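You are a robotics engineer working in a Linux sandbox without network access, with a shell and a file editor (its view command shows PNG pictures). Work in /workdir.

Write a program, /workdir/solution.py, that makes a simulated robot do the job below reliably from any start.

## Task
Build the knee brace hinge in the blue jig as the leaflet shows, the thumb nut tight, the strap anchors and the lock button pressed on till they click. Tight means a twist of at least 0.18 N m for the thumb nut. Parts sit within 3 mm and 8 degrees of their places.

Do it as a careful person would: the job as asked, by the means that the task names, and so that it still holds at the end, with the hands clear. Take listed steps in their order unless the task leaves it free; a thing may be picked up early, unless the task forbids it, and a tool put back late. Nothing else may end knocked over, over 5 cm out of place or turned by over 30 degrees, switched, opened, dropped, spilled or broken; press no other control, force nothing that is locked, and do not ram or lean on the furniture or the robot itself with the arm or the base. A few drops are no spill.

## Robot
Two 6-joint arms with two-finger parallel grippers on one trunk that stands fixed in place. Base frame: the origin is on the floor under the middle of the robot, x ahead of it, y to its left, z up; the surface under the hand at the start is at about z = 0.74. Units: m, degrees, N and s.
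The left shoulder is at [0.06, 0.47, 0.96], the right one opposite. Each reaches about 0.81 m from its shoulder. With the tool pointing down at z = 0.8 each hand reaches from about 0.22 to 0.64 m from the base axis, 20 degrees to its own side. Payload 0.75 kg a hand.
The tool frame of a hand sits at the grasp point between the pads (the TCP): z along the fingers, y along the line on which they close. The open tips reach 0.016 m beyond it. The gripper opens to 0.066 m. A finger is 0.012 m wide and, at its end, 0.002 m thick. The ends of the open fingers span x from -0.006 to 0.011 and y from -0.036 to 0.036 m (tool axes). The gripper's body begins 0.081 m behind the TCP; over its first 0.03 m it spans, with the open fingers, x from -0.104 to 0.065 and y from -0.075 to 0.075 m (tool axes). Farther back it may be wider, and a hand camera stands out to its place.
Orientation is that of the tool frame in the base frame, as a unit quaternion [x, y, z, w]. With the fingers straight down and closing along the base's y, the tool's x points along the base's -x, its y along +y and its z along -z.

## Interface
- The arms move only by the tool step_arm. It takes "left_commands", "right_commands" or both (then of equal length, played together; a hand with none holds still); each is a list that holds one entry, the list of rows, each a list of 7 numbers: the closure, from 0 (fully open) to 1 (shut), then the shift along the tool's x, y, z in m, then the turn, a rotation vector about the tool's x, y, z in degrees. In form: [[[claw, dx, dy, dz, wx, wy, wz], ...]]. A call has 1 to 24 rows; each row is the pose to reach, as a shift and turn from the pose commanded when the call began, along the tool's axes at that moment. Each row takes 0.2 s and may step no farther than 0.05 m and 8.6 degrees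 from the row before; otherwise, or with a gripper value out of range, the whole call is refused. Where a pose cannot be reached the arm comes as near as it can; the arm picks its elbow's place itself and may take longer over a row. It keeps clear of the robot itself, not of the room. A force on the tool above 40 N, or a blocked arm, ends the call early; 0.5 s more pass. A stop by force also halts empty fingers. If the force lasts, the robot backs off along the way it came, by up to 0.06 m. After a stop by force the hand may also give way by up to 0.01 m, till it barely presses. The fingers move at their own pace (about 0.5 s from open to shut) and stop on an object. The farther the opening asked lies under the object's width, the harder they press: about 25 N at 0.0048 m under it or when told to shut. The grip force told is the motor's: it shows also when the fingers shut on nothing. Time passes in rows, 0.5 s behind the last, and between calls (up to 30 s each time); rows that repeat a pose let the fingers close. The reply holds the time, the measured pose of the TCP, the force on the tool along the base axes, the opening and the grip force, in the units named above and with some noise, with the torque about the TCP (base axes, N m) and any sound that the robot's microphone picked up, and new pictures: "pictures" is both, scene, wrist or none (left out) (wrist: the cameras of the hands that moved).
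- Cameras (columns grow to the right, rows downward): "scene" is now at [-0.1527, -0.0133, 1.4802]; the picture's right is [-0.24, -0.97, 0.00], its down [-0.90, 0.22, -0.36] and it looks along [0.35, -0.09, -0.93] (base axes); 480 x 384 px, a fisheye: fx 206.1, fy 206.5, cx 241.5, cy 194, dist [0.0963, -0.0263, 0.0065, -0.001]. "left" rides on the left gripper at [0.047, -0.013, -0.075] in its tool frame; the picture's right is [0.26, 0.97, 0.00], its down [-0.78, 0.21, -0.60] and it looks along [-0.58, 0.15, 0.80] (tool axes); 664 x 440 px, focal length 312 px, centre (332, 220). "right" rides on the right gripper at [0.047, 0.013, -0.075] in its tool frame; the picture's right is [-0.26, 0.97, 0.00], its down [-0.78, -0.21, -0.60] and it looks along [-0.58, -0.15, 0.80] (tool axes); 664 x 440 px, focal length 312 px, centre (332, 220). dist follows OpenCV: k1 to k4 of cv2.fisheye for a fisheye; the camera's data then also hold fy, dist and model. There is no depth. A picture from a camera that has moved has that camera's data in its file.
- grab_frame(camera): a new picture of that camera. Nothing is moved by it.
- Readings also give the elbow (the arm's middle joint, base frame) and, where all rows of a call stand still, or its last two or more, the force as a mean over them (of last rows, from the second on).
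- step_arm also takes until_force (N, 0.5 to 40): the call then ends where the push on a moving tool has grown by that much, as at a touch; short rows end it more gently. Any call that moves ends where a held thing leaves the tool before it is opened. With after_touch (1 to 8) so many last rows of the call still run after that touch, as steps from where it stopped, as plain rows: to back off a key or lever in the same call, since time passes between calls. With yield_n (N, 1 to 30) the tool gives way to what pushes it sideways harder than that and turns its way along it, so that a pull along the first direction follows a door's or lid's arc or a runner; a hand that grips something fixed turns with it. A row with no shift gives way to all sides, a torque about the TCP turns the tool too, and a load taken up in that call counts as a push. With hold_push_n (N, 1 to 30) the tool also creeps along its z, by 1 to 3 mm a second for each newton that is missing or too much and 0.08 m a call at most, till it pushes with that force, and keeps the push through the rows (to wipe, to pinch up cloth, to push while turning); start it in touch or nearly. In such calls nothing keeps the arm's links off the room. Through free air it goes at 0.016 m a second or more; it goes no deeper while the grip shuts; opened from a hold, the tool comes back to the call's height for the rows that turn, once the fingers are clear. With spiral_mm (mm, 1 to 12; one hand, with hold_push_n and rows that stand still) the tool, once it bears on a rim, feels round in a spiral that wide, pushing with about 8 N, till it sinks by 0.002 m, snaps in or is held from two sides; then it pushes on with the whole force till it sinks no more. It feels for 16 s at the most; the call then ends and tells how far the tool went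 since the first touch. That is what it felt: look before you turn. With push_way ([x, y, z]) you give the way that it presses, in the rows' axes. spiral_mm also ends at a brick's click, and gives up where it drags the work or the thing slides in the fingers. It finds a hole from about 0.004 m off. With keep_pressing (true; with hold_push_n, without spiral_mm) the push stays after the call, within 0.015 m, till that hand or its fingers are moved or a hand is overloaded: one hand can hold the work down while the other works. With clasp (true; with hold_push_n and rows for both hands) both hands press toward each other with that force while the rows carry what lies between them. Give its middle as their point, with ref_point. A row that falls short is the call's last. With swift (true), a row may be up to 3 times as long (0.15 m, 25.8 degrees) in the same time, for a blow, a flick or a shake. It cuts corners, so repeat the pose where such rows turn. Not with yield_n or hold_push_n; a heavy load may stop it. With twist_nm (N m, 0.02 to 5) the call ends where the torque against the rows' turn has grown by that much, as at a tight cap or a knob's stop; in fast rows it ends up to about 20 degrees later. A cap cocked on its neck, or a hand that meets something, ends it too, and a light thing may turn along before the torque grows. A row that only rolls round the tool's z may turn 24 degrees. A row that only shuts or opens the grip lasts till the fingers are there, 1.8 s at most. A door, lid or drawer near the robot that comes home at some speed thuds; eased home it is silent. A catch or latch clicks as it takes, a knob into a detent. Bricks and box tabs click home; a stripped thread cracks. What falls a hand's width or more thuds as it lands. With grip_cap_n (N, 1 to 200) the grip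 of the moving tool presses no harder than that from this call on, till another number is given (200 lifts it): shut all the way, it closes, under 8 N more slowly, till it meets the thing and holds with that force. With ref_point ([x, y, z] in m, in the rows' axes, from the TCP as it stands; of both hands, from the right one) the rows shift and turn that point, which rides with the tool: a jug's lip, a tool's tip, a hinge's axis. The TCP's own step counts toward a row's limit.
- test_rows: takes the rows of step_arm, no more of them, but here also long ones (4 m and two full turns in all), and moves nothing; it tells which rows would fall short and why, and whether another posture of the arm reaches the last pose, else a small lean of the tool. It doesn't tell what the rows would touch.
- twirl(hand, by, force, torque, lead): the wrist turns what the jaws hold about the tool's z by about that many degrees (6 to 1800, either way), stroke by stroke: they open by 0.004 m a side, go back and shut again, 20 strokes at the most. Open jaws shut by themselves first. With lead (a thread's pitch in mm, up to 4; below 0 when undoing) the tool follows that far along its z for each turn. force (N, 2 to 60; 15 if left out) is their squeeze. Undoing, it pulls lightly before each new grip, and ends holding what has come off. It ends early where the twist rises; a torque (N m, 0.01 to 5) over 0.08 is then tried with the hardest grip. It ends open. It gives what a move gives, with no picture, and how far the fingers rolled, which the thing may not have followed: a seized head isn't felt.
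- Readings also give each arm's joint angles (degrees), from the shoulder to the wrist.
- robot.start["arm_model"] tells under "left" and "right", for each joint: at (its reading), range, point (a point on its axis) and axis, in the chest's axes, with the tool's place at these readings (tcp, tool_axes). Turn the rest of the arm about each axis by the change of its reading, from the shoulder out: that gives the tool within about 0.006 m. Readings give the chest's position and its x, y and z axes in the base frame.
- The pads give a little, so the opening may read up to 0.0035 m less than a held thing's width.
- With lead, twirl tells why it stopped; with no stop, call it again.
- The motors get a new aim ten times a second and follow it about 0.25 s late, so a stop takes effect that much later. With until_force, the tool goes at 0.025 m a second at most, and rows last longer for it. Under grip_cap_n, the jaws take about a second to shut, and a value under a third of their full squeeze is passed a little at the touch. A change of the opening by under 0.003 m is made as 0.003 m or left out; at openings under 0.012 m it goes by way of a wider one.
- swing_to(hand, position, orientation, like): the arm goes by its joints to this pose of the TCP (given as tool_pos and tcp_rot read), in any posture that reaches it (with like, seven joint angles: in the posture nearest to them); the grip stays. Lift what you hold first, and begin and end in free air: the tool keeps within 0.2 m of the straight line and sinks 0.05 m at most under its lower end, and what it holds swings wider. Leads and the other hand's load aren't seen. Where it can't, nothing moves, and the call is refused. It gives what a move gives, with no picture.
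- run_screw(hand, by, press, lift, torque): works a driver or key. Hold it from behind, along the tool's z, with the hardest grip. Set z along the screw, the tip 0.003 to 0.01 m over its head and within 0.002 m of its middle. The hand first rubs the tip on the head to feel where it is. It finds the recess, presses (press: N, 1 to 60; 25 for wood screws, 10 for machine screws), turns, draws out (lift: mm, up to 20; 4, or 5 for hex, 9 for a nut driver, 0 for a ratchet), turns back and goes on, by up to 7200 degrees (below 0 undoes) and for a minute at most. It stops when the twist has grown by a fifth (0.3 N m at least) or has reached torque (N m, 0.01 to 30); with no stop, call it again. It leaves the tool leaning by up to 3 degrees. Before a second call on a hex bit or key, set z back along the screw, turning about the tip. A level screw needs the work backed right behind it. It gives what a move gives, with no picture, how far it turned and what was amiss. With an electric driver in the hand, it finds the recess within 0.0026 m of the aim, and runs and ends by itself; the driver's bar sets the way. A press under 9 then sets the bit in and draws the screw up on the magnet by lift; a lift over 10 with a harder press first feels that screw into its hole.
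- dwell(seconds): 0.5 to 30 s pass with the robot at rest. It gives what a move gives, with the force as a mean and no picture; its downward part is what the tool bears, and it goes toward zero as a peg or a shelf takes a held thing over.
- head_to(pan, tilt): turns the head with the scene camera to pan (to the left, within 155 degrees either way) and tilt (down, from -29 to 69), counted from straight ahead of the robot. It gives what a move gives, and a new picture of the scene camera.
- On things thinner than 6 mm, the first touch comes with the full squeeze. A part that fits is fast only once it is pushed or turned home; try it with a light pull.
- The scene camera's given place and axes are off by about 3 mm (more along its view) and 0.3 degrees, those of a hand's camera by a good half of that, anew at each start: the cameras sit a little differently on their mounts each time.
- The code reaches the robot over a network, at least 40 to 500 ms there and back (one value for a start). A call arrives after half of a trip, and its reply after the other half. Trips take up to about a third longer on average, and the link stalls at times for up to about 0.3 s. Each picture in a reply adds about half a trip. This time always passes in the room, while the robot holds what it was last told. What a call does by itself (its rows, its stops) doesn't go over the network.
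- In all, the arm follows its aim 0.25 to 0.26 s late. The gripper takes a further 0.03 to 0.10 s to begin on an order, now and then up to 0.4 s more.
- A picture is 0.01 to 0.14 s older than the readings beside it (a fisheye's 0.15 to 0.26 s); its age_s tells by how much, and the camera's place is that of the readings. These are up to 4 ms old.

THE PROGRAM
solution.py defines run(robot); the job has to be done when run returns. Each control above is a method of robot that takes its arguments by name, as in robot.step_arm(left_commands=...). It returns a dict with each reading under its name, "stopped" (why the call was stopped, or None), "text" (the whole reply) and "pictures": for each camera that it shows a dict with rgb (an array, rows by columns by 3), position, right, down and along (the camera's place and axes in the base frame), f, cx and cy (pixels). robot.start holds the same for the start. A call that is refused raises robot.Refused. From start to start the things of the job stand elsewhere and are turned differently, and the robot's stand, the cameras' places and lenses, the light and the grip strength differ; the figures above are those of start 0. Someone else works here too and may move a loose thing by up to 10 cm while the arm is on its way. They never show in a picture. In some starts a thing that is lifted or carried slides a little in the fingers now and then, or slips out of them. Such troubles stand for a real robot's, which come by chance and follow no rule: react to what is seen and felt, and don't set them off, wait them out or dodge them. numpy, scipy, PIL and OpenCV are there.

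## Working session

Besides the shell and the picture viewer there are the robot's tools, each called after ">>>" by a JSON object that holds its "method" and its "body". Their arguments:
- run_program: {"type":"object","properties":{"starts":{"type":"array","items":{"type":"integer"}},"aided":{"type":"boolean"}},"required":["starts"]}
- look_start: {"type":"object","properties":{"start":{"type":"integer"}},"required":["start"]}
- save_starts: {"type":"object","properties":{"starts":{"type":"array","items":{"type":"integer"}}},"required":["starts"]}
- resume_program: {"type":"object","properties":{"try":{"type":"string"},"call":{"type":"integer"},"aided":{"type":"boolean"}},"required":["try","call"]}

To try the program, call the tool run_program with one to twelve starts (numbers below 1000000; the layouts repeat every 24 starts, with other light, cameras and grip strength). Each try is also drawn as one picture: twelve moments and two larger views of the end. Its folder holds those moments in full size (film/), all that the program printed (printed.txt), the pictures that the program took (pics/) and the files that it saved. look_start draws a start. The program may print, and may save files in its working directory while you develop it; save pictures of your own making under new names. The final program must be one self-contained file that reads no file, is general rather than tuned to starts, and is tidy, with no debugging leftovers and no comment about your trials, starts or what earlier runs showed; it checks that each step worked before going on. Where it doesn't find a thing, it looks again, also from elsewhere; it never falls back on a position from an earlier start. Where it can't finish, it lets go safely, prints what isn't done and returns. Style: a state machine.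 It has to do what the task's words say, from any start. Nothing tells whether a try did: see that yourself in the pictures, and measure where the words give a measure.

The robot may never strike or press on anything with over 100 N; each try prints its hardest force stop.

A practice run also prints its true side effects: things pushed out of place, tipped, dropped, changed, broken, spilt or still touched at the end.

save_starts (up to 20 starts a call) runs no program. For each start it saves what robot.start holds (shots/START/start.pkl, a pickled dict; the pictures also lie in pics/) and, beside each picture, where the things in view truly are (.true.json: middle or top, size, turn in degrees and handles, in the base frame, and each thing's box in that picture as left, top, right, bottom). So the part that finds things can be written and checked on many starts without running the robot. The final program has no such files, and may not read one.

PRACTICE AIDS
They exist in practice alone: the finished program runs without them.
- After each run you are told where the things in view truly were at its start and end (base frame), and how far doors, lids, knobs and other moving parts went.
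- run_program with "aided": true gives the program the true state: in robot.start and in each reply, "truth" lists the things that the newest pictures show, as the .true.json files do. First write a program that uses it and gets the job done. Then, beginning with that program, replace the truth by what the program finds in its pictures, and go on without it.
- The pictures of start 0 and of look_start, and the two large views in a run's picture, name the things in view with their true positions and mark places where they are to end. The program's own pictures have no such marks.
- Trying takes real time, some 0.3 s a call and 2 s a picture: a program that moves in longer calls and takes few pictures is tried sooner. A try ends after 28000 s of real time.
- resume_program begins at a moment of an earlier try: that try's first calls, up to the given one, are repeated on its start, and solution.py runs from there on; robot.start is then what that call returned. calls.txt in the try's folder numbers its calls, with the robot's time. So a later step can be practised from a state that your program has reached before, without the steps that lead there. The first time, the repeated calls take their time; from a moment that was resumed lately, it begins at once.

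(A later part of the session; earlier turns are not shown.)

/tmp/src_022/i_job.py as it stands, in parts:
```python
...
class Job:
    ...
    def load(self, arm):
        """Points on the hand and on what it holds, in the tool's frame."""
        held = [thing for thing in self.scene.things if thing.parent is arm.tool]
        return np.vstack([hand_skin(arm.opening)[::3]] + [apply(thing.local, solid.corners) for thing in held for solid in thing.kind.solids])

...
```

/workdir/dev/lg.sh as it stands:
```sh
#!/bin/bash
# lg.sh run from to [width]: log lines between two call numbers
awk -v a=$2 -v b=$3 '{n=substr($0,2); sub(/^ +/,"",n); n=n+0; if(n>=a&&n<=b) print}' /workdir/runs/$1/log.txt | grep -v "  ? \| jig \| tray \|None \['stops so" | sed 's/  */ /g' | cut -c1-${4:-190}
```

```bash
cd /workdir && dev/lg.sh 024_start0 184 262
```

```text
[184 274.9] left washer 0.92 n35 d [ 0.8 1.1 0.4 -0.1 -0.3 0.1] s 3 | seen [593.9 9.4 768.4] true [0.593, 0.01] foot 0.768 yaw -66.0 tilt 0
[184 274.9] left hub 0.89 n90 d [ 0.5 -0.7 0.1 0.2 0. -0. ] s 4 | seen [594.4 8.7 762.2] true [0.6, 0.01] foot 0.762 yaw -90.0 tilt 0
[184 274.9] sits washer [ 0.1 0.6 -0. ] tilt 0.1 turned 0.0
[184 274.9] == next_step step 6 cpu 15 at 00:55:50
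[184 274.9] == choose step 7 cpu 15 at 00:55:50
[184 274.9] plan thigh bar left cost 5.2 tilt 27 drop 0.0 relay False skew 0
[184 274.9] == pick step 7 cpu 15 at 00:55:50
[186 280.7] left thigh bar 0.98 n159 d [-0.5 0.1 -0.3 0.1 -0.1 0. ] s 2 | seen [450.6 41.6 757.6] true [0.455, 0.146] foot 0.758 yaw -93.0 tilt 0
[187 283.5] hover: miss [ 1.8 -2.6 10.6] [-0.2 -0. 0.1] F [-1. -2. 2.] open 33.9
[188 283.5] left thigh bar 0.97 n193 d [ 0. -0.2 -0.3 0. -0. -0. ] s 1 | seen [450.6 41.3 757.7] true [0.455, 0.146] foot 0.758 yaw -93.0 tilt 0
[189 284.8] glide: miss [ 1.7 -1.8 7.8] [-0.4 -0.1 -0. ] F [-1. -2. 0.] open 33.9
[190 285.8] glide: miss [0.4 0.2 4.3] [-0.2 -0.1 0.1] F [-1. -2. 0.] open 33.9
[191 286.8] glide: miss [ 0.6 -0. 0.3] [-0.4 -0.1 0.1] F [-1. -2. 1.] open 33.9
[191 286.8] grasp: miss [ 0.6 -0. 0.3] [-0.4 -0.1 0.1] F [-1. -2. 1.] open 33.9
[192 288.4] opening 21.0 of 22
[193 290.1] == place step 7 cpu 15 at 00:56:16
[195 293.5] left hub 0.00 n0 d [0. 0. 0. 0. 0. 0.] s 0 | seen [594.3 8.9 762.1] true [0.6, 0.01] foot 0.762 yaw -90.0 tilt 0
[195 293.5] left cuff 0.90 n18 d [-0.8 -0.2 -0.4 0. 0.2 0.1] s 6 | seen [594.1 203. 758.7] true [0.592, 0.205] foot 0.759 yaw -90.0 tilt 0
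[195 293.5] left cuff 0.93 n54 d [-0.8 -0.1 0.9 0.2 0.1 0.1] s 11 | seen [593.8 114.1 760. ] true [0.592, 0.115] foot 0.759 yaw -90.0 tilt 0
[195 293.5] left washer 0.00 n0 d [0. 0. 0. 0. 0. 0.] s 0 | seen [594.3 9.2 768. ] true [0.593, 0.01] foot 0.768 yaw -66.0 tilt 0
[195 293.5] left thigh bar 0.79 n129 d [-0.3 0.1 0.1 0. 0.3 -0.1] s 0 | seen [594.2 37.7 835.2] true [0.593, 0.143] foot 0.835 yaw -90.0 tilt 0
[196 296.2] hover: miss [ 1.8 -2. 10.3] [-0.2 0. -0.1] F [-3. -5. 1.] open 21.0
[197 296.2] left hub 0.00 n0 d [0. 0. 0. 0. 0. 0.] s 0 | seen [594.2 9. 762.1] true [0.6, 0.01] foot 0.762 yaw -90.0 tilt 0
[197 296.2] left cuff 0.00 n0 d [0. 0. 0. 0. 0. 0.] s 0 | seen [594.5 203.3 759. ] true [0.592, 0.205] foot 0.759 yaw -90.0 tilt 0
[197 296.2] left cuff 0.89 n119 d [-0.4 -0.4 -0.1 0.3 -0.1 0.1] s 5 | seen [593.6 113.6 759.3] true [0.592, 0.115] foot 0.759 yaw -90.0 tilt 0
[197 296.2] left washer 0.00 n0 d [0. 0. 0. 0. 0. 0.] s 0 | seen [594.3 9.3 768. ] true [0.593, 0.01] foot 0.768 yaw -66.0 tilt 0
[197 296.2] left thigh bar 0.80 n137 d [ 0.1 -0. -0.1 0. 0. 0. ] s 0 | seen [592.3 7.7 819.7] true [0.591, 0.113] foot 0.82 yaw -90.0 tilt 0
[198 297.6] glide: miss [ 1.4 -1.1 6.4] [-0.1 -0.1 -0.1] F [-1. -3. -0.] open 21.0
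[199 298.6] glide: miss [0.5 0.6 4.2] [ 0.1 -0.2 -0.1] F [-1. -4. -1.] open 21.0
[200 299.6] glide: miss [ 0.6 1.1 -0.7] [ 0.2 -0.1 -0.2] F [-1. -1. 0.] open 21.0
[201 301.7] hover: miss [ 1.8 -1.9 8.1] [ 0.1 -0. -0. ] F [-2. -4. 0.] open 21.0
[202 302.7] glide: miss [ 1.3 -1.3 4.3] [-0. -0. -0.1] F [-1. -5. 0.] open 21.0
[203 303.8] glide: miss [-0.6 -0.5 -0.3] [-0.1 -0.1 -0.1] F [-2. -4. -0.] open 21.0
[204 305.8] hover: miss [ 1.5 -1. 10.8] [ 0.2 0.1 -0. ] F [-1. -3. 0.] open 21.0
[205 305.8] left hub 0.00 n0 d [0. 0. 0. 0. 0. 0.] s 0 | seen [594.2 9.1 762.1] true [0.6, 0.01] foot 0.762 yaw -90.0 tilt 0
[205 305.8] left cuff 0.00 n0 d [0. 0. 0. 0. 0. 0.] s 0 | seen [594.4 203.3 759.1] true [0.592, 0.205] foot 0.759 yaw -90.0 tilt 0
[205 305.8] left cuff 0.92 n122 d [-0.2 -0.2 -0.1 0.3 -0.1 0.1] s 2 | seen [593.5 113.8 759.4] true [0.592, 0.115] foot 0.759 yaw -90.0 tilt 0
[205 305.8] left washer 0.00 n0 d [0. 0. 0. 0. 0. 0.] s 0 | seen [594.2 9.3 768. ] true [0.593, 0.011] foot 0.768 yaw -66.0 tilt 0
[205 305.8] left thigh bar 0.81 n141 d [ 0.1 0. 0.3 -0.1 0.2 0.1] s 1 | seen [593.3 7.8 820.6] true [0.591, 0.113] foot 0.82 yaw -90.0 tilt 0
[206 307.2] glide: miss [ 1.8 -0.1 7.9] [ 0.3 -0.1 0. ] F [-0. -2. -0.] open 21.0
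[207 308.2] glide: miss [0.6 1.1 3.9] [ 0.4 -0.2 -0. ] F [ 0. -1. 1.] open 21.0
[208 309.2] glide: miss [ 0.9 1.5 -0.5] [ 0.4 -0.1 -0. ] F [ 0. -1. -1.] open 21.0
[209 311.3] hover: miss [ 1.7 -1.5 9.1] [ 0.2 0. -0.2] F [ 0. -3. -0.] open 21.0
[210 312.3] glide: miss [ 1.5 -1. 6.3] [ 0.3 0. -0.1] F [-2. -4. -0.] open 21.0
[211 313.3] glide: miss [0.5 0.3 2.4] [ 0.3 -0. -0.1] F [-1. -3. 0.] open 21.0
[212 314.1] glide: miss [0.2 1.2 1.5] [ 0.5 -0. -0.1] F [-0. -1. 0.] open 21.0
[213 315.0] glide: miss [-0.4 1.8 -0.3] [ 0.5 -0. -0.1] F [-1. -2. 2.] open 21.0
[214 317.0] hover: miss [ 2.4 1.9 15.1] [ 1.1 -0.4 -0. ] F [ 0. -0. 0.] open 21.0
[215 318.0] glide: miss [ 2.5 2.2 10.4] [ 1.1 -0.4 -0. ] F [1. 1. 0.] open 21.0
[216 319.0] glide: miss [2.3 1.8 6.1] [ 1. -0.5 -0.1] F [2. 1. 1.] open 21.0
[217 320.1] glide: miss [1.1 2.7 1.3] [ 1.1 -0.4 -0. ] F [0. 0. 0.] open 21.0
[218 320.9] glide: miss [ 1.1 2.3 -0.9] [ 1. -0.4 -0.2] F [-0. 1. 0.] open 21.0
[219 323.9] sink 37.6: miss [ 1.7 3. 29. ] [ 1. -0.8 -0. ] F [-1. -0. 1.] open 21.0
[220 326.3] sink 29.0: miss [ 1.6 3.6 23.2] [ 1.2 -0.8 0.1] F [-1. 0. 1.] open 21.0
[221 326.3] left thigh bar 0.67 n124 d [ 1. -0.7 10.1 -4. -1.7 0.4] s 129 | seen [598.6 6.9 804.3] true [0.596, 0.113] foot 0.783 yaw -90.0 tilt 7
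[221 326.3] entered (-0.6, 0): miss [ 2.5 4.4 33.2] [ 2.8 -4.8 0.5] F [-1. 0. 1.] open 21.0
[223 330.5] hover: miss [-1.7 1.5 10.6] [0. 0. 0.2] F [-3. -5. -0.] open 21.0
[224 330.5] left hub 0.00 n0 d [0. 0. 0. 0. 0. 0.] s 0 | seen [594.2 9.1 762.1] true [0.6, 0.01] foot 0.762 yaw -90.0 tilt 0
[224 330.5] left cuff 0.93 n26 d [ 0.6 -0.7 -0.9 1.1 2.8 -0.6] s 1 | seen [594.9 202.7 758.2] true [0.592, 0.205] foot 0.759 yaw -90.0 tilt 0
[224 330.5] left cuff 0.90 n94 d [-0.3 -0.5 -0.1 0. -0.1 0.1] s 1 | seen [593.4 113.6 759.4] true [0.592, 0.115] foot 0.759 yaw -90.0 tilt 0
[224 330.5] left washer 0.00 n0 d [0. 0. 0. 0. 0. 0.] s 0 | seen [594.2 9.3 768. ] true [0.593, 0.01] foot 0.768 yaw -66.0 tilt 0
[224 330.5] left thigh bar 0.83 n154 d [-0.7 1.1 4.7 -1.8 1.2 -0.3] s 26 | seen [595. 13.6 824.3] true [0.594, 0.119] foot 0.817 yaw -90.0 tilt 2
[225 331.9] glide: miss [-1.4 2. 14.5] [-0.9 -2.1 -0.3] F [-2. -1. 0.] open 21.0
[226 333.1] glide: miss [-0.3 2.1 9.3] [-0.9 -2.1 -0.1] F [-1. -2. -0.] open 21.0
[227 334.1] glide: miss [0.5 3.7 7.5] [-0.5 -2.1 0.2] F [0. 1. 0.] open 21.0
[228 335.1] glide: miss [0.3 3.8 1.2] [-0.8 -2.1 0.3] F [ 1. 1. -0.] open 21.0
[229 335.9] glide: miss [ 1.3 2.7 -1.6] [-0.9 -2. 0.2] F [-1. -2. 1.] open 21.0
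[230 338.2] hover: miss [-1.6 4.2 12.9] [ 0.8 -0.2 0.6] F [-0. 1. 0.] open 21.0
[231 340.0] hover: miss [-1.4 0.3 10.4] [-0.1 0. -0.3] F [-2. -5. -0.] open 21.0
[232 340.0] left hub 0.00 n0 d [0. 0. 0. 0. 0. 0.] s 0 | seen [594.2 9.1 762.1] true [0.6, 0.01] foot 0.762 yaw -90.0 tilt 0
[232 340.0] left cuff 0.85 n22 d [ 0.5 -0.5 -0.3 0.9 2.7 -0.3] s 0 | seen [594.7 202.9 758.7] true [0.592, 0.205] foot 0.759 yaw -90.0 tilt 0
[232 340.0] left cuff 0.88 n94 d [ 0. -0.2 -0.2 -0. -0.1 0. ] s 0 | seen [593.4 113.5 759.3] true [0.592, 0.115] foot 0.759 yaw -90.0 tilt 0
[232 340.0] left washer 0.00 n0 d [0. 0. 0. 0. 0. 0.] s 0 | seen [594.2 9.3 768. ] true [0.593, 0.01] foot 0.768 yaw -66.0 tilt 0
[232 340.0] left thigh bar 0.88 n165 d [ 0.1 -0.1 0.4 -0.2 0.1 0. ] s 1 | seen [594.6 12.2 820. ] true [0.593, 0.118] foot 0.82 yaw -90.0 tilt 0
[233 341.4] glide: miss [-0.5 2.3 8.2] [ 0.1 -0.1 -0.1] F [-1. -2. 1.] open 21.0
[234 342.4] glide: miss [0.4 3.4 5.3] [ 0.3 -0.3 0.1] F [-1. -1. 0.] open 21.0
[235 343.5] glide: miss [1.8 3.1 2.4] [ 0.5 -0.4 -0. ] F [-0. 1. 1.] open 21.0
[236 344.3] glide: miss [1.9 2.9 0.2] [ 0.3 -0.4 0.1] F [-1. -0. 1.] open 21.0
[237 346.4] hover: miss [-1. 4.2 14.7] [ 0.8 -0.3 0.1] F [-1. 1. 1.] open 21.0
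[238 348.2] hover: miss [-1.1 4. 9.1] [ 0.4 -0.1 0.2] F [-2. -2. 1.] open 21.0
[239 349.2] glide: miss [0.5 3.9 4.5] [ 0.5 -0.2 0.2] F [ 0. 1. -1.] open 21.0
[240 350.2] glide: miss [1.2 4.1 0.6] [ 0.6 -0.3 0.3] F [2. 1. 0.] open 21.0
[241 353.4] sink 39.1: miss [ 2.9 5.1 25.6] [ 0.7 -0.3 0.4] F [-1. -0. 2.] open 21.0
[242 355.6] sink 25.6: miss [ 3.1 5.4 23.6] [ 0.8 -0.4 0.4] F [2. 5. 7.] open 21.0
[243 357.9] sink 23.6: miss [ 3.1 4.3 21.8] [ 0.6 -0.4 0.4] F [-0. -2. 4.] open 21.0
[244 357.9] left thigh bar 0.54 n99 d [ 2.3 -2.1 2.9 -2.6 1.2 0.8] s 22 | seen [600.5 5.4 795.4] true [0.596, 0.114] foot 0.779 yaw -89.0 tilt 8
[244 357.9] entered (-2.2, 0): miss [ 5.8 6.4 25. ] [-0.6 -3.3 1.2] F [-0. -2. 4.] open 21.0
[245 357.9] left hub 0.47 n8 d [-0.3 -0.1 0.4 0.2 -0.3 -0.2] s 1 | seen [593.9 8.9 762.5] true [0.6, 0.01] foot 0.762 yaw -90.0 tilt 0
[245 357.9] left cuff 0.91 n61 d [ 1.1 -0.4 0.4 0.1 0.2 0.3] s 10 | seen [595.3 202.9 759.4] true [0.593, 0.204] foot 0.759 yaw -90.0 tilt 0
[245 357.9] left cuff 0.88 n58 d [-0.2 -0. 0.6 0.1 -0. 0.1] s 3 | seen [593.3 113.5 760. ] true [0.592, 0.115] foot 0.759 yaw -90.0 tilt 0
[245 357.9] left washer 0.00 n0 d [0. 0. 0. 0. 0. 0.] s 0 | seen [594.3 9.3 768. ] true [0.593, 0.01] foot 0.768 yaw -66.0 tilt 0
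[247 363.1] sink 31.4: miss [ 2.6 9.1 24.2] [ 1.9 -0.9 0.6] F [-0. -0. -0.] open 21.0
[248 365.4] sink 24.2: miss [ 3.9 10.9 20.8] [ 2.1 -1.1 0.7] F [-0. 2. 6.] open 21.0
[249 365.4] left thigh bar 0.53 n95 d [ 0.2 -1.7 3.3 -1.9 1. -0.1] s 12 | seen [605.4 5.3 795.4] true [0.601, 0.116] foot 0.782 yaw -90.0 tilt 7
[249 365.4] entered (-2.2, 0): miss [ 5.3 11.3 23.8] [ 1.4 -2.8 0.7] F [-0. 2. 6.] open 21.0
[250 365.4] left hub 0.54 n7 d [-0.2 -0.1 -0.2 0. 0. -0. ] s 0 | seen [594. 9. 761.9] true [0.6, 0.009] foot 0.762 yaw -91.0 tilt 0
[250 365.4] left cuff 0.82 n48 d [-0.1 0. -0.5 0.1 0.3 0.1] s 1 | seen [595.1 202.9 758.6] true [0.593, 0.204] foot 0.759 yaw -90.0 tilt 0
[250 365.4] left cuff 0.74 n71 d [-0. 0.3 -0.6 0.2 0.1 0. ] s 3 | seen [593.3 113.7 759.1] true [0.592, 0.115] foot 0.759 yaw -90.0 tilt 0
[250 365.4] left washer 0.00 n0 d [0. 0. 0. 0. 0. 0.] s 0 | seen [594.3 9.3 768. ] true [0.593, 0.01] foot 0.768 yaw -66.0 tilt 0
[252 370.1] sink 16.9: miss [ 0.1 6.2 17.1] [ 1. -0.5 0.6] F [1. 3. 3.] open 21.0
[253 371.9] sink 17.1: miss [ 0.3 6.6 17.1] [ 1.1 -0.5 0.6] F [-1. 1. 3.] open 21.0
[254 371.9] left thigh bar 0.41 n80 d [-0.4 -2.5 2.5 0.7 -1.6 0. ] s 11 | seen [600.3 8.1 790.3] true [0.597, 0.121] foot 0.781 yaw -90.0 tilt 7
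[254 371.9] entered (-2.2, 0): miss [ 0.2 6.4 16.7] [ 1.1 -0.5 0.5] F [-1. 1. 3.] open 21.0
[255 371.9] left hub 0.53 n10 d [-0.4 -0.2 -0.1 0.7 0. -0.1] s 0 | seen [593.8 8.9 762. ] true [0.6, 0.009] foot 0.762 yaw -90.0 tilt 0
[255 371.9] left cuff 0.91 n63 d [-0. 0.2 -0.1 0.1 0.2 -0.1] s 0 | seen [594.9 203.2 758.9] true [0.593, 0.204] foot 0.759 yaw -90.0 tilt 0
[255 371.9] left cuff 0.78 n36 d [-0.2 -0.1 -0.5 0.2 0.1 0. ] s 1 | seen [593.1 113.7 758.9] true [0.592, 0.115] foot 0.759 yaw -90.0 tilt 0
[255 371.9] left washer 0.00 n0 d [0. 0. 0. 0. 0. 0.] s 0 | seen [594. 9. 768.] true [0.593, 0.01] foot 0.768 yaw -66.0 tilt 0
[258 378.9] hover: miss [ 1.1 1.7 -16.3] [0.2 0.1 0.1] F [ 3. 6. -2.] open 21.0
[259 378.9] left hub 0.49 n9 d [-0.1 -0.3 0.1 1. 0.1 0.3] s 0 | seen [593.8 8.5 762.2] true [0.6, 0.009] foot 0.762 yaw -90.0 tilt 0
[259 378.9] left cuff 0.79 n45 d [ 0.1 -0.3 -0.3 0.1 0.3 -0.1] s 1 | seen [595. 202.9 758.7] true [0.593, 0.204] foot 0.759 yaw -90.0 tilt 0
[259 378.9] left cuff 0.80 n61 d [ 0.1 -0.1 0. -0. -0. -0.1] s 1 | seen [593.3 113.7 759.2] true [0.592, 0.115] foot 0.759 yaw -90.0 tilt 0
[259 378.9] left washer 0.00 n0 d [0. 0. 0. 0. 0. 0.] s 0 | seen [594. 9. 768.] true [0.592, 0.01] foot 0.768 yaw -66.0 tilt 0
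[259 378.9] left thigh bar 0.47 n89 d [ 0.8 -4.8 2.4 -0. -0.4 0.3] s 17 | seen [596.6 1.7 795.6] true [0.593, 0.117] foot 0.79 yaw -90.0 tilt 8
[260 381.8] hover: miss [ 2.5 1.8 10.7] [-0.2 -0.1 -0.1] F [ 3. 5. -2.] open 21.0
[261 382.8] glide: miss [0.7 0.9 5. ] [-0.3 -0.1 -0. ] F [ 3. 7. -2.] open 21.0
[262 383.8] glide: miss [0.3 0.7 0.8] [-0.2 0. 0. ] F [ 3. 6. -1.] open 21.0
```

```bash
cd /workdir && dev/lg.sh 024_start5 79 141 | grep -v "^.*glide"; echo; dev/lg.sh 024_start8 109 162 | grep -v glide
```

```text
[ 79 141.9] left cuff 0.98 n182 d [ 1.7 0.5 -0. -0.2 -0.3 -0.1] s 6 | seen [590.6 116. 759. ] true [0.592, 0.115] foot 0.759 yaw -90.0 tilt 0
[ 79 141.9] sits cuff [1.5 0.5 0. ] tilt 0.3 turned 0.1
[ 79 141.9] == next_step step 1 cpu 10 at 00:51:18
[ 79 141.9] == choose step 2 cpu 10 at 00:51:18
[ 79 141.9] plan cuff right cost 4.5 tilt 39 drop 0.0 relay False skew 0
[ 79 141.9] == pick step 2 cpu 10 at 00:51:18
[ 81 148.0] right cuff 0.99 n180 d [-0.4 1.7 0.2 0.1 0.1 0.2] s 1 | seen [ 447.6 -415.4 740.2] true [0.452, -0.418] foot 0.74 yaw -62.0 tilt 0
[ 82 151.4] hover: miss [-2.8 -1.1 8.8] [-0.1 0.2 -0.4] F [-2. 0. 2.] open 61.9
[ 83 151.4] right cuff 0.94 n188 d [ 0.6 0.2 -0.4 0.1 -0.1 -0.2] s 2 | seen [ 448.8 -416.6 739.6] true [0.452, -0.418] foot 0.74 yaw -62.0 tilt 0
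[ 88 157.9] grasp: miss [-0.2 -0.3 -0.5] [-0.1 0.4 -0. ] F [-2. -0. 1.] open 61.9
[ 89 159.4] opening 49.1 of 50
[ 90 161.3] == place step 2 cpu 11 at 00:51:43
[ 93 168.9] right cuff 0.92 n214 d [ 0.9 0.3 0.3 0.3 -0.2 0.7] s 4 | seen [ 546.3 -343.9 780.2] true [0.549, -0.343] foot 0.777 yaw -70.0 tilt 5
[ 95 177.7] hover: miss [ -11. -252.6 -8. ] [-3.1 0.3 19.1] F [-2. -0. 1.] open 49.1
[ 96 177.7] right cuff 0.89 n207 d [ 0.2 0. -0. 0. -0.1 0.1] s 1 | seen [ 580.1 -336.7 770.1] true [0.583, -0.336] foot 0.769 yaw -71.0 tilt 3
[ 98 186.6] hover: miss [ -8.6 -249.1 -7.3] [-3.3 -0.5 19.9] F [-3. -1. 1.] open 49.1
[100 195.2] hover: miss [ -9.6 -247.3 -8.3] [-3.4 -0.3 20. ] F [-3. 0. 1.] open 49.1
[101 195.2] right cuff 0.88 n203 d [ 0.1 0. -0. -0. -0. -0. ] s 0 | seen [ 579.1 -331.7 768.3] true [0.582, -0.332] foot 0.767 yaw -70.0 tilt 4
[103 204.3] hover: miss [ -9.8 -248.9 -7.9] [-3.3 -0.3 20. ] F [-2. 1. 0.] open 49.1
[105 212.6] hover: miss [ -8.8 -251.1 -8.5] [-3.4 -0.2 19.8] F [-2. -1. 2.] open 49.1
[106 213.7] sink 2.0: miss [ -8.7 -251. 0.4] [-3.4 -0.1 19.8] F [-2. -0. 1.] open 49.1
[107 213.7] right cuff 0.89 n203 d [ 0.1 0. -0.1 0. 0. 0. ] s 0 | seen [ 580.2 -335.7 766.3] true [0.583, -0.335] foot 0.765 yaw -70.0 tilt 4
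[107 213.7] entered (-0.6, 0): miss [ -8.6 -251. 0.3] [-3.4 -0.1 19.8] F [-2. -0. 1.] open 49.1
[107 213.7] == release step 2 cpu 12 at 00:53:27
[109 219.1] == check step 2 cpu 12 at 00:53:36
[111 220.6] right cuff 0.00 n0 d [0. 0. 0. 0. 0. 0.] s 0
[114 225.7] right cuff 0.20 n3 d [-0. -0.2 -5.3 -1.2 1.3 -0.3] s 32
[116 231.9] left cuff 0.16 n19 d [ 0.2 -0.4 0.1 -0.1 0.2 -0.7] s 1
[120 241.8] right cuff 0.00 n0 d [0. 0. 0. 0. 0. 0.] s 0
[122 247.8] left cuff 0.22 n28 d [ 0.4 0.9 -0.6 -0.2 0.1 -0.3] s 4
[122 247.8] == search step 2 cpu 12 at 00:54:23
[124 256.5] ! step_arm stopped in row 8 (right hand): the force on the tool passed its limit at 43 N (the readings are from after the stop); the commanded pose is now the measured one ['stop
[124 256.5] == recover step 2 cpu 13 at 00:54:32
[126 259.9] == check step 2 cpu 13 at 00:54:36
[128 261.9] right cuff 0.00 n0 d [0. 0. 0. 0. 0. 0.] s 0
[131 272.1] right cuff 0.07 n13 d [ 0.4 1.4 1.5 -1.3 0.9 0.9] s 15
[134 282.9] left cuff 0.14 n17 d [ 0.2 -0.3 0.1 0.2 0.1 -0.2] s 0
[137 294.0] right cuff 0.04 n5 d [ 1. -0.1 0.4 -0. 0.2 -0. ] s 3
[140 304.9] left cuff 0.22 n28 d [ 0.2 -0.1 -1.9 0.9 0.7 -1.2] s 4
[140 304.9] == search step 2 cpu 14 at 00:55:34

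[109 198.5] left cuff 0.99 n192 d [ 1.6 -0.7 0.2 -0.1 -0.3 -0.1] s 7 | seen [588.9 118.8 759.2] true [0.593, 0.114] foot 0.759 yaw -90.0 tilt 0
[109 198.5] sits cuff [ 1.5 -0.7 0.2] tilt 0.2 turned 0.1
[109 198.5] == next_step step 1 cpu 17 at 00:52:47
[109 198.5] == choose step 2 cpu 17 at 00:52:47
[109 198.5] plan cuff right cost 4.7 tilt 43 drop 0.0 relay False skew 0
[109 198.5] == pick step 2 cpu 17 at 00:52:47
[111 204.6] right cuff 0.99 n177 d [ 1.2 0.8 -0.5 0. -0.1 0. ] s 2 | seen [ 452.1 -428.4 739.5] true [0.448, -0.433] foot 0.74 yaw -68.0 tilt 0
[112 207.7] hover: miss [-2.3 -0.9 9.8] [0.1 0.2 0.2] F [-1. 0. 2.] open 61.9
[113 207.7] right cuff 0.91 n186 d [ 0.7 0.1 0.1 0.1 -0.1 0.1] s 1 | seen [ 451.9 -428.8 740.1] true [0.448, -0.433] foot 0.74 yaw -68.0 tilt 0
[118 213.9] grasp: miss [ 0.4 -0.2 1.4] [0. 0. 0.2] F [-2. 0. 1.] open 61.9
[119 216.0] opening 49.0 of 50
[120 217.8] == place step 2 cpu 17 at 00:53:16
[123 225.5] right cuff 0.89 n187 d [ 1.7 0.2 0.6 -0.3 -0.2 -0.5] s 10 | seen [ 542.2 -336.2 783.9] true [0.542, -0.34] foot 0.78 yaw -72.0 tilt 5
[125 234.1] hover: miss [ -30.6 -240.1 -11.5] [ 1. 5.7 19.6] F [-1. 1. 2.] open 49.0
[126 234.1] right cuff 0.89 n188 d [ 0.4 0.1 -0. -0. -0.1 -0. ] s 2 | seen [ 565.5 -321.1 765.1] true [0.565, -0.326] foot 0.761 yaw -70.0 tilt 5
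[128 242.2] hover: miss [ -32. -249.2 -15.8] [-1.5 7.2 18.1] F [-2. 0. 1.] open 49.0
[130 250.1] hover: miss [ -32.4 -250.7 -15.1] [-1.5 7. 18.1] F [-2. 0. 2.] open 49.0
[131 250.1] right cuff 0.86 n182 d [ 1.1 0.5 -0.1 3.2 -9.6 0.4] s 1841 | seen [ 564.8 -330.7 761.3] true [0.562, -0.336] foot 0.759 yaw -72.0 tilt 3
[133 258.7] hover: miss [ -31.5 -253.1 -16. ] [-2.5 7.4 18.5] F [-1. 0. 1.] open 49.0
[135 266.6] hover: miss [ -29.7 -243.1 -14.8] [-0.9 6.5 19. ] F [-2. -0. 0.] open 49.0
[136 266.6] right cuff 0.64 n131 d [ 0.2 0. -1.1 3.5 -8.5 0.2] s 25 | seen [ 564.7 -323.2 760.6] true [0.563, -0.328] foot 0.757 yaw -71.0 tilt 5
[136 266.6] entered (-0.6, 0): miss [ -29.4 -243. -5.4] [ 1. -2.5 19.2] F [-2. -0. 0.] open 49.0
[136 266.6] == release step 2 cpu 18 at 00:54:45
[138 271.2] == check step 2 cpu 18 at 00:54:53
[140 272.5] right cuff 0.00 n0 d [0. 0. 0. 0. 0. 0.] s 0
[143 276.2] right cuff 0.00 n0 d [0. 0. 0. 0. 0. 0.] s 0
[145 282.2] left cuff 0.17 n24 d [ 0.4 -0.5 0.3 0. 0. -0.3] s 1
[149 291.6] right cuff 0.00 n0 d [0. 0. 0. 0. 0. 0.] s 0
[151 297.5] left cuff 0.36 n41 d [-3.8 -2.2 -4.5 2.9 0.1 -0.1] s 79
[151 297.5] == search step 2 cpu 19 at 00:55:32
[156 308.4] right cuff 0.00 n0 d [0. 0. 0. 0. 0. 0.] s 0
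[158 314.4] left cuff 0.19 n20 d [ 0.6 -0.6 0.4 0.2 -0.1 -0.1] s 2
[160 322.1] ! step_arm stopped in row 4 (right hand): the force on the tool passed its limit at 44 N (the readings are from after the stop); the commanded pose is now the measured one ['stop
[160 322.1] == recover step 2 cpu 20 at 00:56:06
[162 325.1] == check step 2 cpu 20 at 00:56:10
```

```bash
cd /workdir && cat dev/rp.py; python3 - <<'EOF'
import pickle,numpy as np
np.set_printoptions(suppress=True,linewidth=200,precision=4)
C=pickle.load(open('runs/024_start5/calls.pkl','rb'))
for n,name,kw,r in C:
    if 88<=n<=96:
        print(n,name,{k:(np.array(v[0])[[0,len(v[0])//2,-1]].tolist(),len(v[0])) if 'commands' in k else v for k,v in kw.items()})
        if name!='grab_frame': print('   ',r['text'][:900].replace('\n',' | '))
EOF
```

```text
"""offline replay helpers"""
exec(open('/workdir/dev/lib.py').read())
exec(open('/workdir/dev/z_dev.py').read().replace("def run(robot)","def dev_run(robot)"))
def rundir(r): return glob.glob(f'/workdir/runs/{r}*')[0]
def calls_of(r):
    d=rundir(r); C=pickle.load(open(d+'/calls.pkl','rb')); pics=[f for f in sorted(glob.glob(d+'/pics/*.png'),key=lambda f:int(os.path.basename(f).split('_')[0])) if not os.path.basename(f).startswith('000')]
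    need=[p for n,name,kw,rep in C for p in rep['pictures'].values()]
    for p,f in zip(need,pics[len(pics)-len(need):] if C[0][0]>1 else pics): p['file']=f
    return C
def withrgb(rep):
    rep=dict(rep); rep['pictures']={c:dict(p,rgb=cv2.imread(p['file'])[...,::-1].copy()) for c,p in rep['pictures'].items()}; return rep
class Replay:
    class Refused(Exception): pass
    def __init__(s,r,after=0):
        s.C=[c for c in calls_of(r) if c[0]>after]; s.start=None
    def __getattr__(s,name):
        def call(**kw):
            while s.C:
                n,nm,k,rep=s.C.pop(0)
                if nm==name and k.keys()==kw.keys() and k.get('camera')==kw.get('camera'): DEV['n']=n-1; return withrgb(rep)
            raise StopIteration
        return call
def snaps(r): return sorted(glob.glob(rundir(r)+'/snap/*.pkl'),key=os.path.getmtime)
def replay(r,snap,stop=99,out='/tmp/rp'):
    """snap: file name prefix such as 003_survey"""
    os.makedirs(out,exist_ok=True); f=[f for f in snaps(r) if os.path.basename(f).startswith(snap)][0]; os.chdir(out)
    rob=Recorder(Replay(r,int(os.path.basename(f).split('_')[0]))); job,state,DEV['n']=load_snapshot(f,rob); DEV.update(stop=stop,out=None,calls=[])
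    try: job.run(getattr(job,state))
    except StopIteration: pass
    flush_overlay(); return job
if __name__=='__main__':
    os.system('rm -rf /tmp/rp'); replay(sys.argv[1],sys.argv[2],int(sys.argv[3]) if len(sys.argv)>3 else 99); print(open('/tmp/rp/log.txt').read())
88 step_arm {'right_commands': ([[0.06060606060606066, 0.0, 0.0, 0.0, 0.0, 0.0, 0.0], [0.06060606060606066, 0.0, 0.0, 0.0, 0.0, 0.0, 0.0], [0.06060606060606066, 0.0, 0.0, 0.0, 0.0, 0.0, 0.0]], 1), 'hold_push_n': 3, 'push_way': [0.551, 0.002, 0.834]}
    t: 157.9 | left_tool_pos: [0.5467, 0.1234, 0.8155] | left_tcp_rot: [0.01, 0.949, 0.002, 0.316] | left_force: [2.7, -1.9, -0.8] | left_ft_torque: [0.05, 0.01, 0.0] | left_opening: 0.0661 | left_gripper_force: 0.0 | left_joint angles: [43.3, 43.8, 0.0, 78.5, -42.7, 37.1, 72.1] | left_elbow: [0.2421, 0.2981, 1.1349] | right_tool_pos: [0.4472, -0.4141, 0.7602] | right_tcp_rot: [-0.241, 0.91, 0.086, 0.327] | right_force: [-1.5, -1.1, 1.1] | right_ft_torque: [-0.03, 0.07, -0.02] | right_opening: 0.0619 | right_gripper_force: 0.1 | right_joint angles: [-1.3, 26.7, 0.0, 136.1, -48.0, -26.0, 20.0] | right_elbow: [0.2479, -0.4741, 1.2009] | right joints allow a turn about the tool's z of: [150.0, -190.0] | chest position: [0.0003, 0.0001, 0.96] | chest axes: [[1.0, 0.0, 0.0], [0.0, 1.0, 0.0], [0.0, 0.0, 1.0]] | head pan, tilt: [0.0, 50.0]
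89 step_arm {'right_commands': ([[1.0, 0.0, 0.0, 0.0, 0.0, 0.0, 0.0], [1.0, 0.0, 0.0, 0.0, 0.0, 0.0, 0.0], [1.0, 0.0, 0.0, 0.0, 0.0, 0.0, 0.0]], 2), 'grip_cap_n': 200}
    t: 159.4 | left_tool_pos: [0.5468, 0.1234, 0.8154] | left_tcp_rot: [0.01, 0.949, 0.001, 0.316] | left_force: [1.5, -2.0, -1.1] | left_mean force: [1.72, -1.59, -0.81] | left_ft_torque: [0.03, 0.01, 0.01] | left_opening: 0.0661 | left_gripper_force: 0.1 | left_joint angles: [43.3, 43.8, 0.0, 78.5, -42.7, 37.1, 72.1] | left_elbow: [0.2421, 0.2981, 1.1349] | right_tool_pos: [0.4479, -0.4125, 0.7605] | right_tcp_rot: [-0.246, 0.907, 0.087, 0.33] | right_force: [-2.4, -0.7, 0.5] | right_mean force: [-1.6, -0.53, 1.76] | right_ft_torque: [0.02, -0.04, 0.0] | right_opening: 0.0491 | right_gripper_force: 28.4 | right_joint angles: [-1.3, 26.9, 0.0, 136.0, -48.2, -26.5, 19.6] | right_elbow: [0.2492, -0.474, 1.2009] | right joints allow a turn about the tool's z of: [150.0, -190.0] | chest position: [0.0003, 0.0001, 0.96] | chest axes: [[1.0, 0.0, 0.0], [0.0, 1.0, 0.0], [0.0, 0.0, 1.0]] | head pan, tilt: [0.0, 50.0]
90 step_arm {'right_commands': ([[1.0, -0.0037, -0.0011, -0.0111, 0.14, -0.43, 0.04], [1.0, -0.0174, -0.0008, -0.0281, 0.07, -0.27, 0.03], [1.0, -0.0221, -0.0007, -0.0341, 0.04, -0.2, 0.03]], 5)}
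    t: 161.3 | left_tool_pos: [0.5467, 0.1233, 0.8156] | left_tcp_rot: [0.01, 0.949, 0.001, 0.316] | left_force: [1.4, -1.8, -0.6] | left_ft_torque: [0.0, 0.02, 0.01] | left_opening: 0.0661 | left_gripper_force: 0.0 | left_joint angles: [43.3, 43.7, 0.0, 78.5, -42.7, 37.1, 72.1] | left_elbow: [0.2421, 0.2981, 1.136] | right_tool_pos: [0.4458, -0.4137, 0.796] | right_tcp_rot: [-0.247, 0.907, 0.088, 0.33] | right_force: [1.5, -0.5, -1.5] | right_ft_torque: [0.02, -0.03, 0.01] | right_opening: 0.0491 | right_gripper_force: 27.5 | right_joint angles: [-1.7, 19.1, 0.0, 137.2, -60.6, -22.8, 32.6] | right_elbow: [0.214, -0.4741, 1.224] | right joints allow a turn about the tool's z of: [140.0, -210.0] | chest position: [0.0003, 0.0001, 0.96] | chest axes: [[1.0, 0.0, 0.0], [0.0, 1.0, 0.0], [0.0, 0.0, 1.0]] | head pan, tilt: [0.0, 50.0]
91 step_arm {'left_commands': ([[0.0, -0.0019, 0.0064, 0.002, -0.51, 0.16, 0.14], [0.0, 0.0132, 0.2374, -0.1207, -8.01, 24.29, 4.99], [0.0, 0.0954, 0.3051, -0.2227, 5.19, 37.5, 7.79]], 20)}
    t: 166.1 | left_tool_pos: [0.3426, 0.426, 0.9415] | left_tcp_rot: [0.086, 0.996, -0.027, 0.001] | left_force: [2.6, -0.3, -1.0] | left_mean force: [2.2, -0.56, 0.25] | left_ft_torque: [-0.01, 0.0, 0.06] | left_opening: 0.0661 | left_gripper_force: 0.0 | left_joint angles: [6.7, -8.9, 0.0, 123.5, 3.3, 65.3, -4.6] | left_elbow: [0.0719, 0.4691, 1.266] | right_tool_pos: [0.4451, -0.4136, 0.7969] | right_tcp_rot: [-0.247, 0.907, 0.088, 0.33] | right_force: [0.9, -0.6, -1.8] | right_mean force: [1.31, 0.01, -2.24] | right_ft_torque: [0.02, -0.02, 0.01] | right_opening: 0.0491 | right_gripper_force: 27.7 | right_joint angles: [-1.7, 18.9, 0.0, 137.3, -61.0, -22.7, 33.1] | right_elbow: [0.213, -0.4748, 1.2249] | left joints allow a turn about the tool's z of: [170.0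, -180.0] | chest position: [0.0003, 0.0001, 0.96] | chest axes: [[1.0, 0.0, 0.0], [0.0, 1.0, 0.0], [0.0, 0.0, 1.0]] | head pan, tilt: [0.0, 50.0]
92 step_arm {'right_commands': ([[1.0, -0.0026, 0.0001, -0.0001, -0.34, -0.02, -0.08], [1.0, -0.1672, 0.0808, 0.1246, 13.27, 1.55, 10.0], [1.0, -0.2239, 0.2399, 0.1457, 17.18, -0.37, 22.36]], 18)}
    t: 168.9 | left_tool_pos: [0.3421, 0.4263, 0.9413] | left_tcp_rot: [0.086, 0.996, -0.026, 0.0] | left_force: [2.3, -0.8, 0.2] | left_ft_torque: [0.01, -0.04, 0.0] | left_opening: 0.0661 | left_gripper_force: 0.2 | left_joint angles: [6.7, -9.0, 0.0, 123.6, 3.3, 65.3, -4.6] | left_elbow: [0.0719, 0.4691, 1.266] | right_tool_pos: [0.5449, -0.3372, 0.801] | right_tcp_rot: [-0.19, 0.926, 0.027, 0.326] | right_force: [-1.6, -1.0, 0.9] | right_ft_torque: [-0.01, -0.02, 0.01] | right_opening: 0.0491 | right_gripper_force: 27.9 | right_joint angles: [15.0, 28.5, 0.0, 113.7, -66.4, -0.8, 58.5] | right_elbow: [0.249, -0.419, 1.1951] | right hand out of reach, approached as far as the arm can: row 8 (row 8: the arm can't take that pose from this posture; short by 0.018 m and 1.0 degrees) | right joints allow a turn about the tool's z of: [180.0, -340.0] | chest position: [0.0003, 0.0001, 0.96] | chest axes: [[1.0, 0.0, 0.0], [0.0, 1.0, 0
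93 grab_frame {'camera': 'right'}
94 step_arm {'right_commands': ([[1.0, 0.0043, -0.0434, 0.0006, -1.46, 0.24, -3.1], [1.0, 0.0149, -0.1923, 0.0073, -6.44, 1.2, -13.53], [1.0, -0.0151, -0.0147, 0.0157, -0.05, 0.28, -1.12]], 24)}
    t: 175.4 | left_tool_pos: [0.3412, 0.4267, 0.941] | left_tcp_rot: [0.085, 0.996, -0.026, 0.0] | left_force: [2.2, -0.7, 0.1] | left_ft_torque: [-0.02, -0.05, 0.06] | left_opening: 0.0661 | left_gripper_force: 0.0 | left_joint angles: [6.6, -9.1, 0.0, 123.7, 3.3, 65.3, -4.6] | left_elbow: [0.0709, 0.4691, 1.2659] | right_tool_pos: [0.5707, -0.3421, 0.7901] | right_tcp_rot: [-0.199, 0.927, 0.028, 0.318] | right_force: [2.5, -0.3, -1.9] | right_ft_torque: [0.0, 0.03, 0.02] | right_opening: 0.0491 | right_gripper_force: 27.7 | right_joint angles: [13.2, 33.0, 0.0, 107.0, -140.1, -3.7, 129.8] | right_elbow: [0.2681, -0.4209, 1.179] | right joints allow a turn about the tool's z of: [50.0, -330.0] | chest position: [0.0003, 0.0001, 0.96] | chest axes: [[1.0, 0.0, 0.0], [0.0, 1.0, 0.0], [0.0, 0.0, 1.0]] | head pan, tilt: [0.0, 50.0]
95 step_arm {'right_commands': ([[1.0, -0.0015, 0.0076, 0.0003, 0.29, -0.05, 0.58], [1.0, -0.0062, 0.0075, 0.0066, 0.78, -0.35, 2.15], [1.0, -0.0014, 0.0074, 0.0141, 0.92, -0.24, 2.11]], 7)}
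    t: 177.7 | left_tool_pos: [0.341, 0.4268, 0.9409] | left_tcp_rot: [0.085, 0.996, -0.026, 0.0] | left_force: [1.6, -0.6, -0.2] | left_ft_torque: [0.0, 0.01, 0.03] | left_opening: 0.0661 | left_gripper_force: 0.1 | left_joint angles: [6.6, -9.1, 0.0, 123.8, 3.4, 65.3, -4.6] | left_elbow: [0.0709, 0.4691, 1.2659] | right_tool_pos: [0.5741, -0.3339, 0.7871] | right_tcp_rot: [-0.177, 0.93, 0.026, 0.322] | right_force: [-1.6, -0.3, 1.1] | right_ft_torque: [0.0, 0.02, 0.0] | right_opening: 0.0491 | right_gripper_force: 28.2 | right_joint angles: [14.6, 34.1, 0.0, 106.0, -166.1, -2.3, 159.2] | right_elbow: [0.27, -0.415, 1.175] | right joints allow a turn about the tool's z of: [30.0, -340.0] | chest position: [0.0003, 0.0001, 0.96] | chest axes: [[1.0, 0.0, 0.0], [0.0, 1.0, 0.0], [0.0, 0.0, 1.0]] | head pan, tilt: [0.0, 50.0]
96 grab_frame {'camera': 'right'}
```

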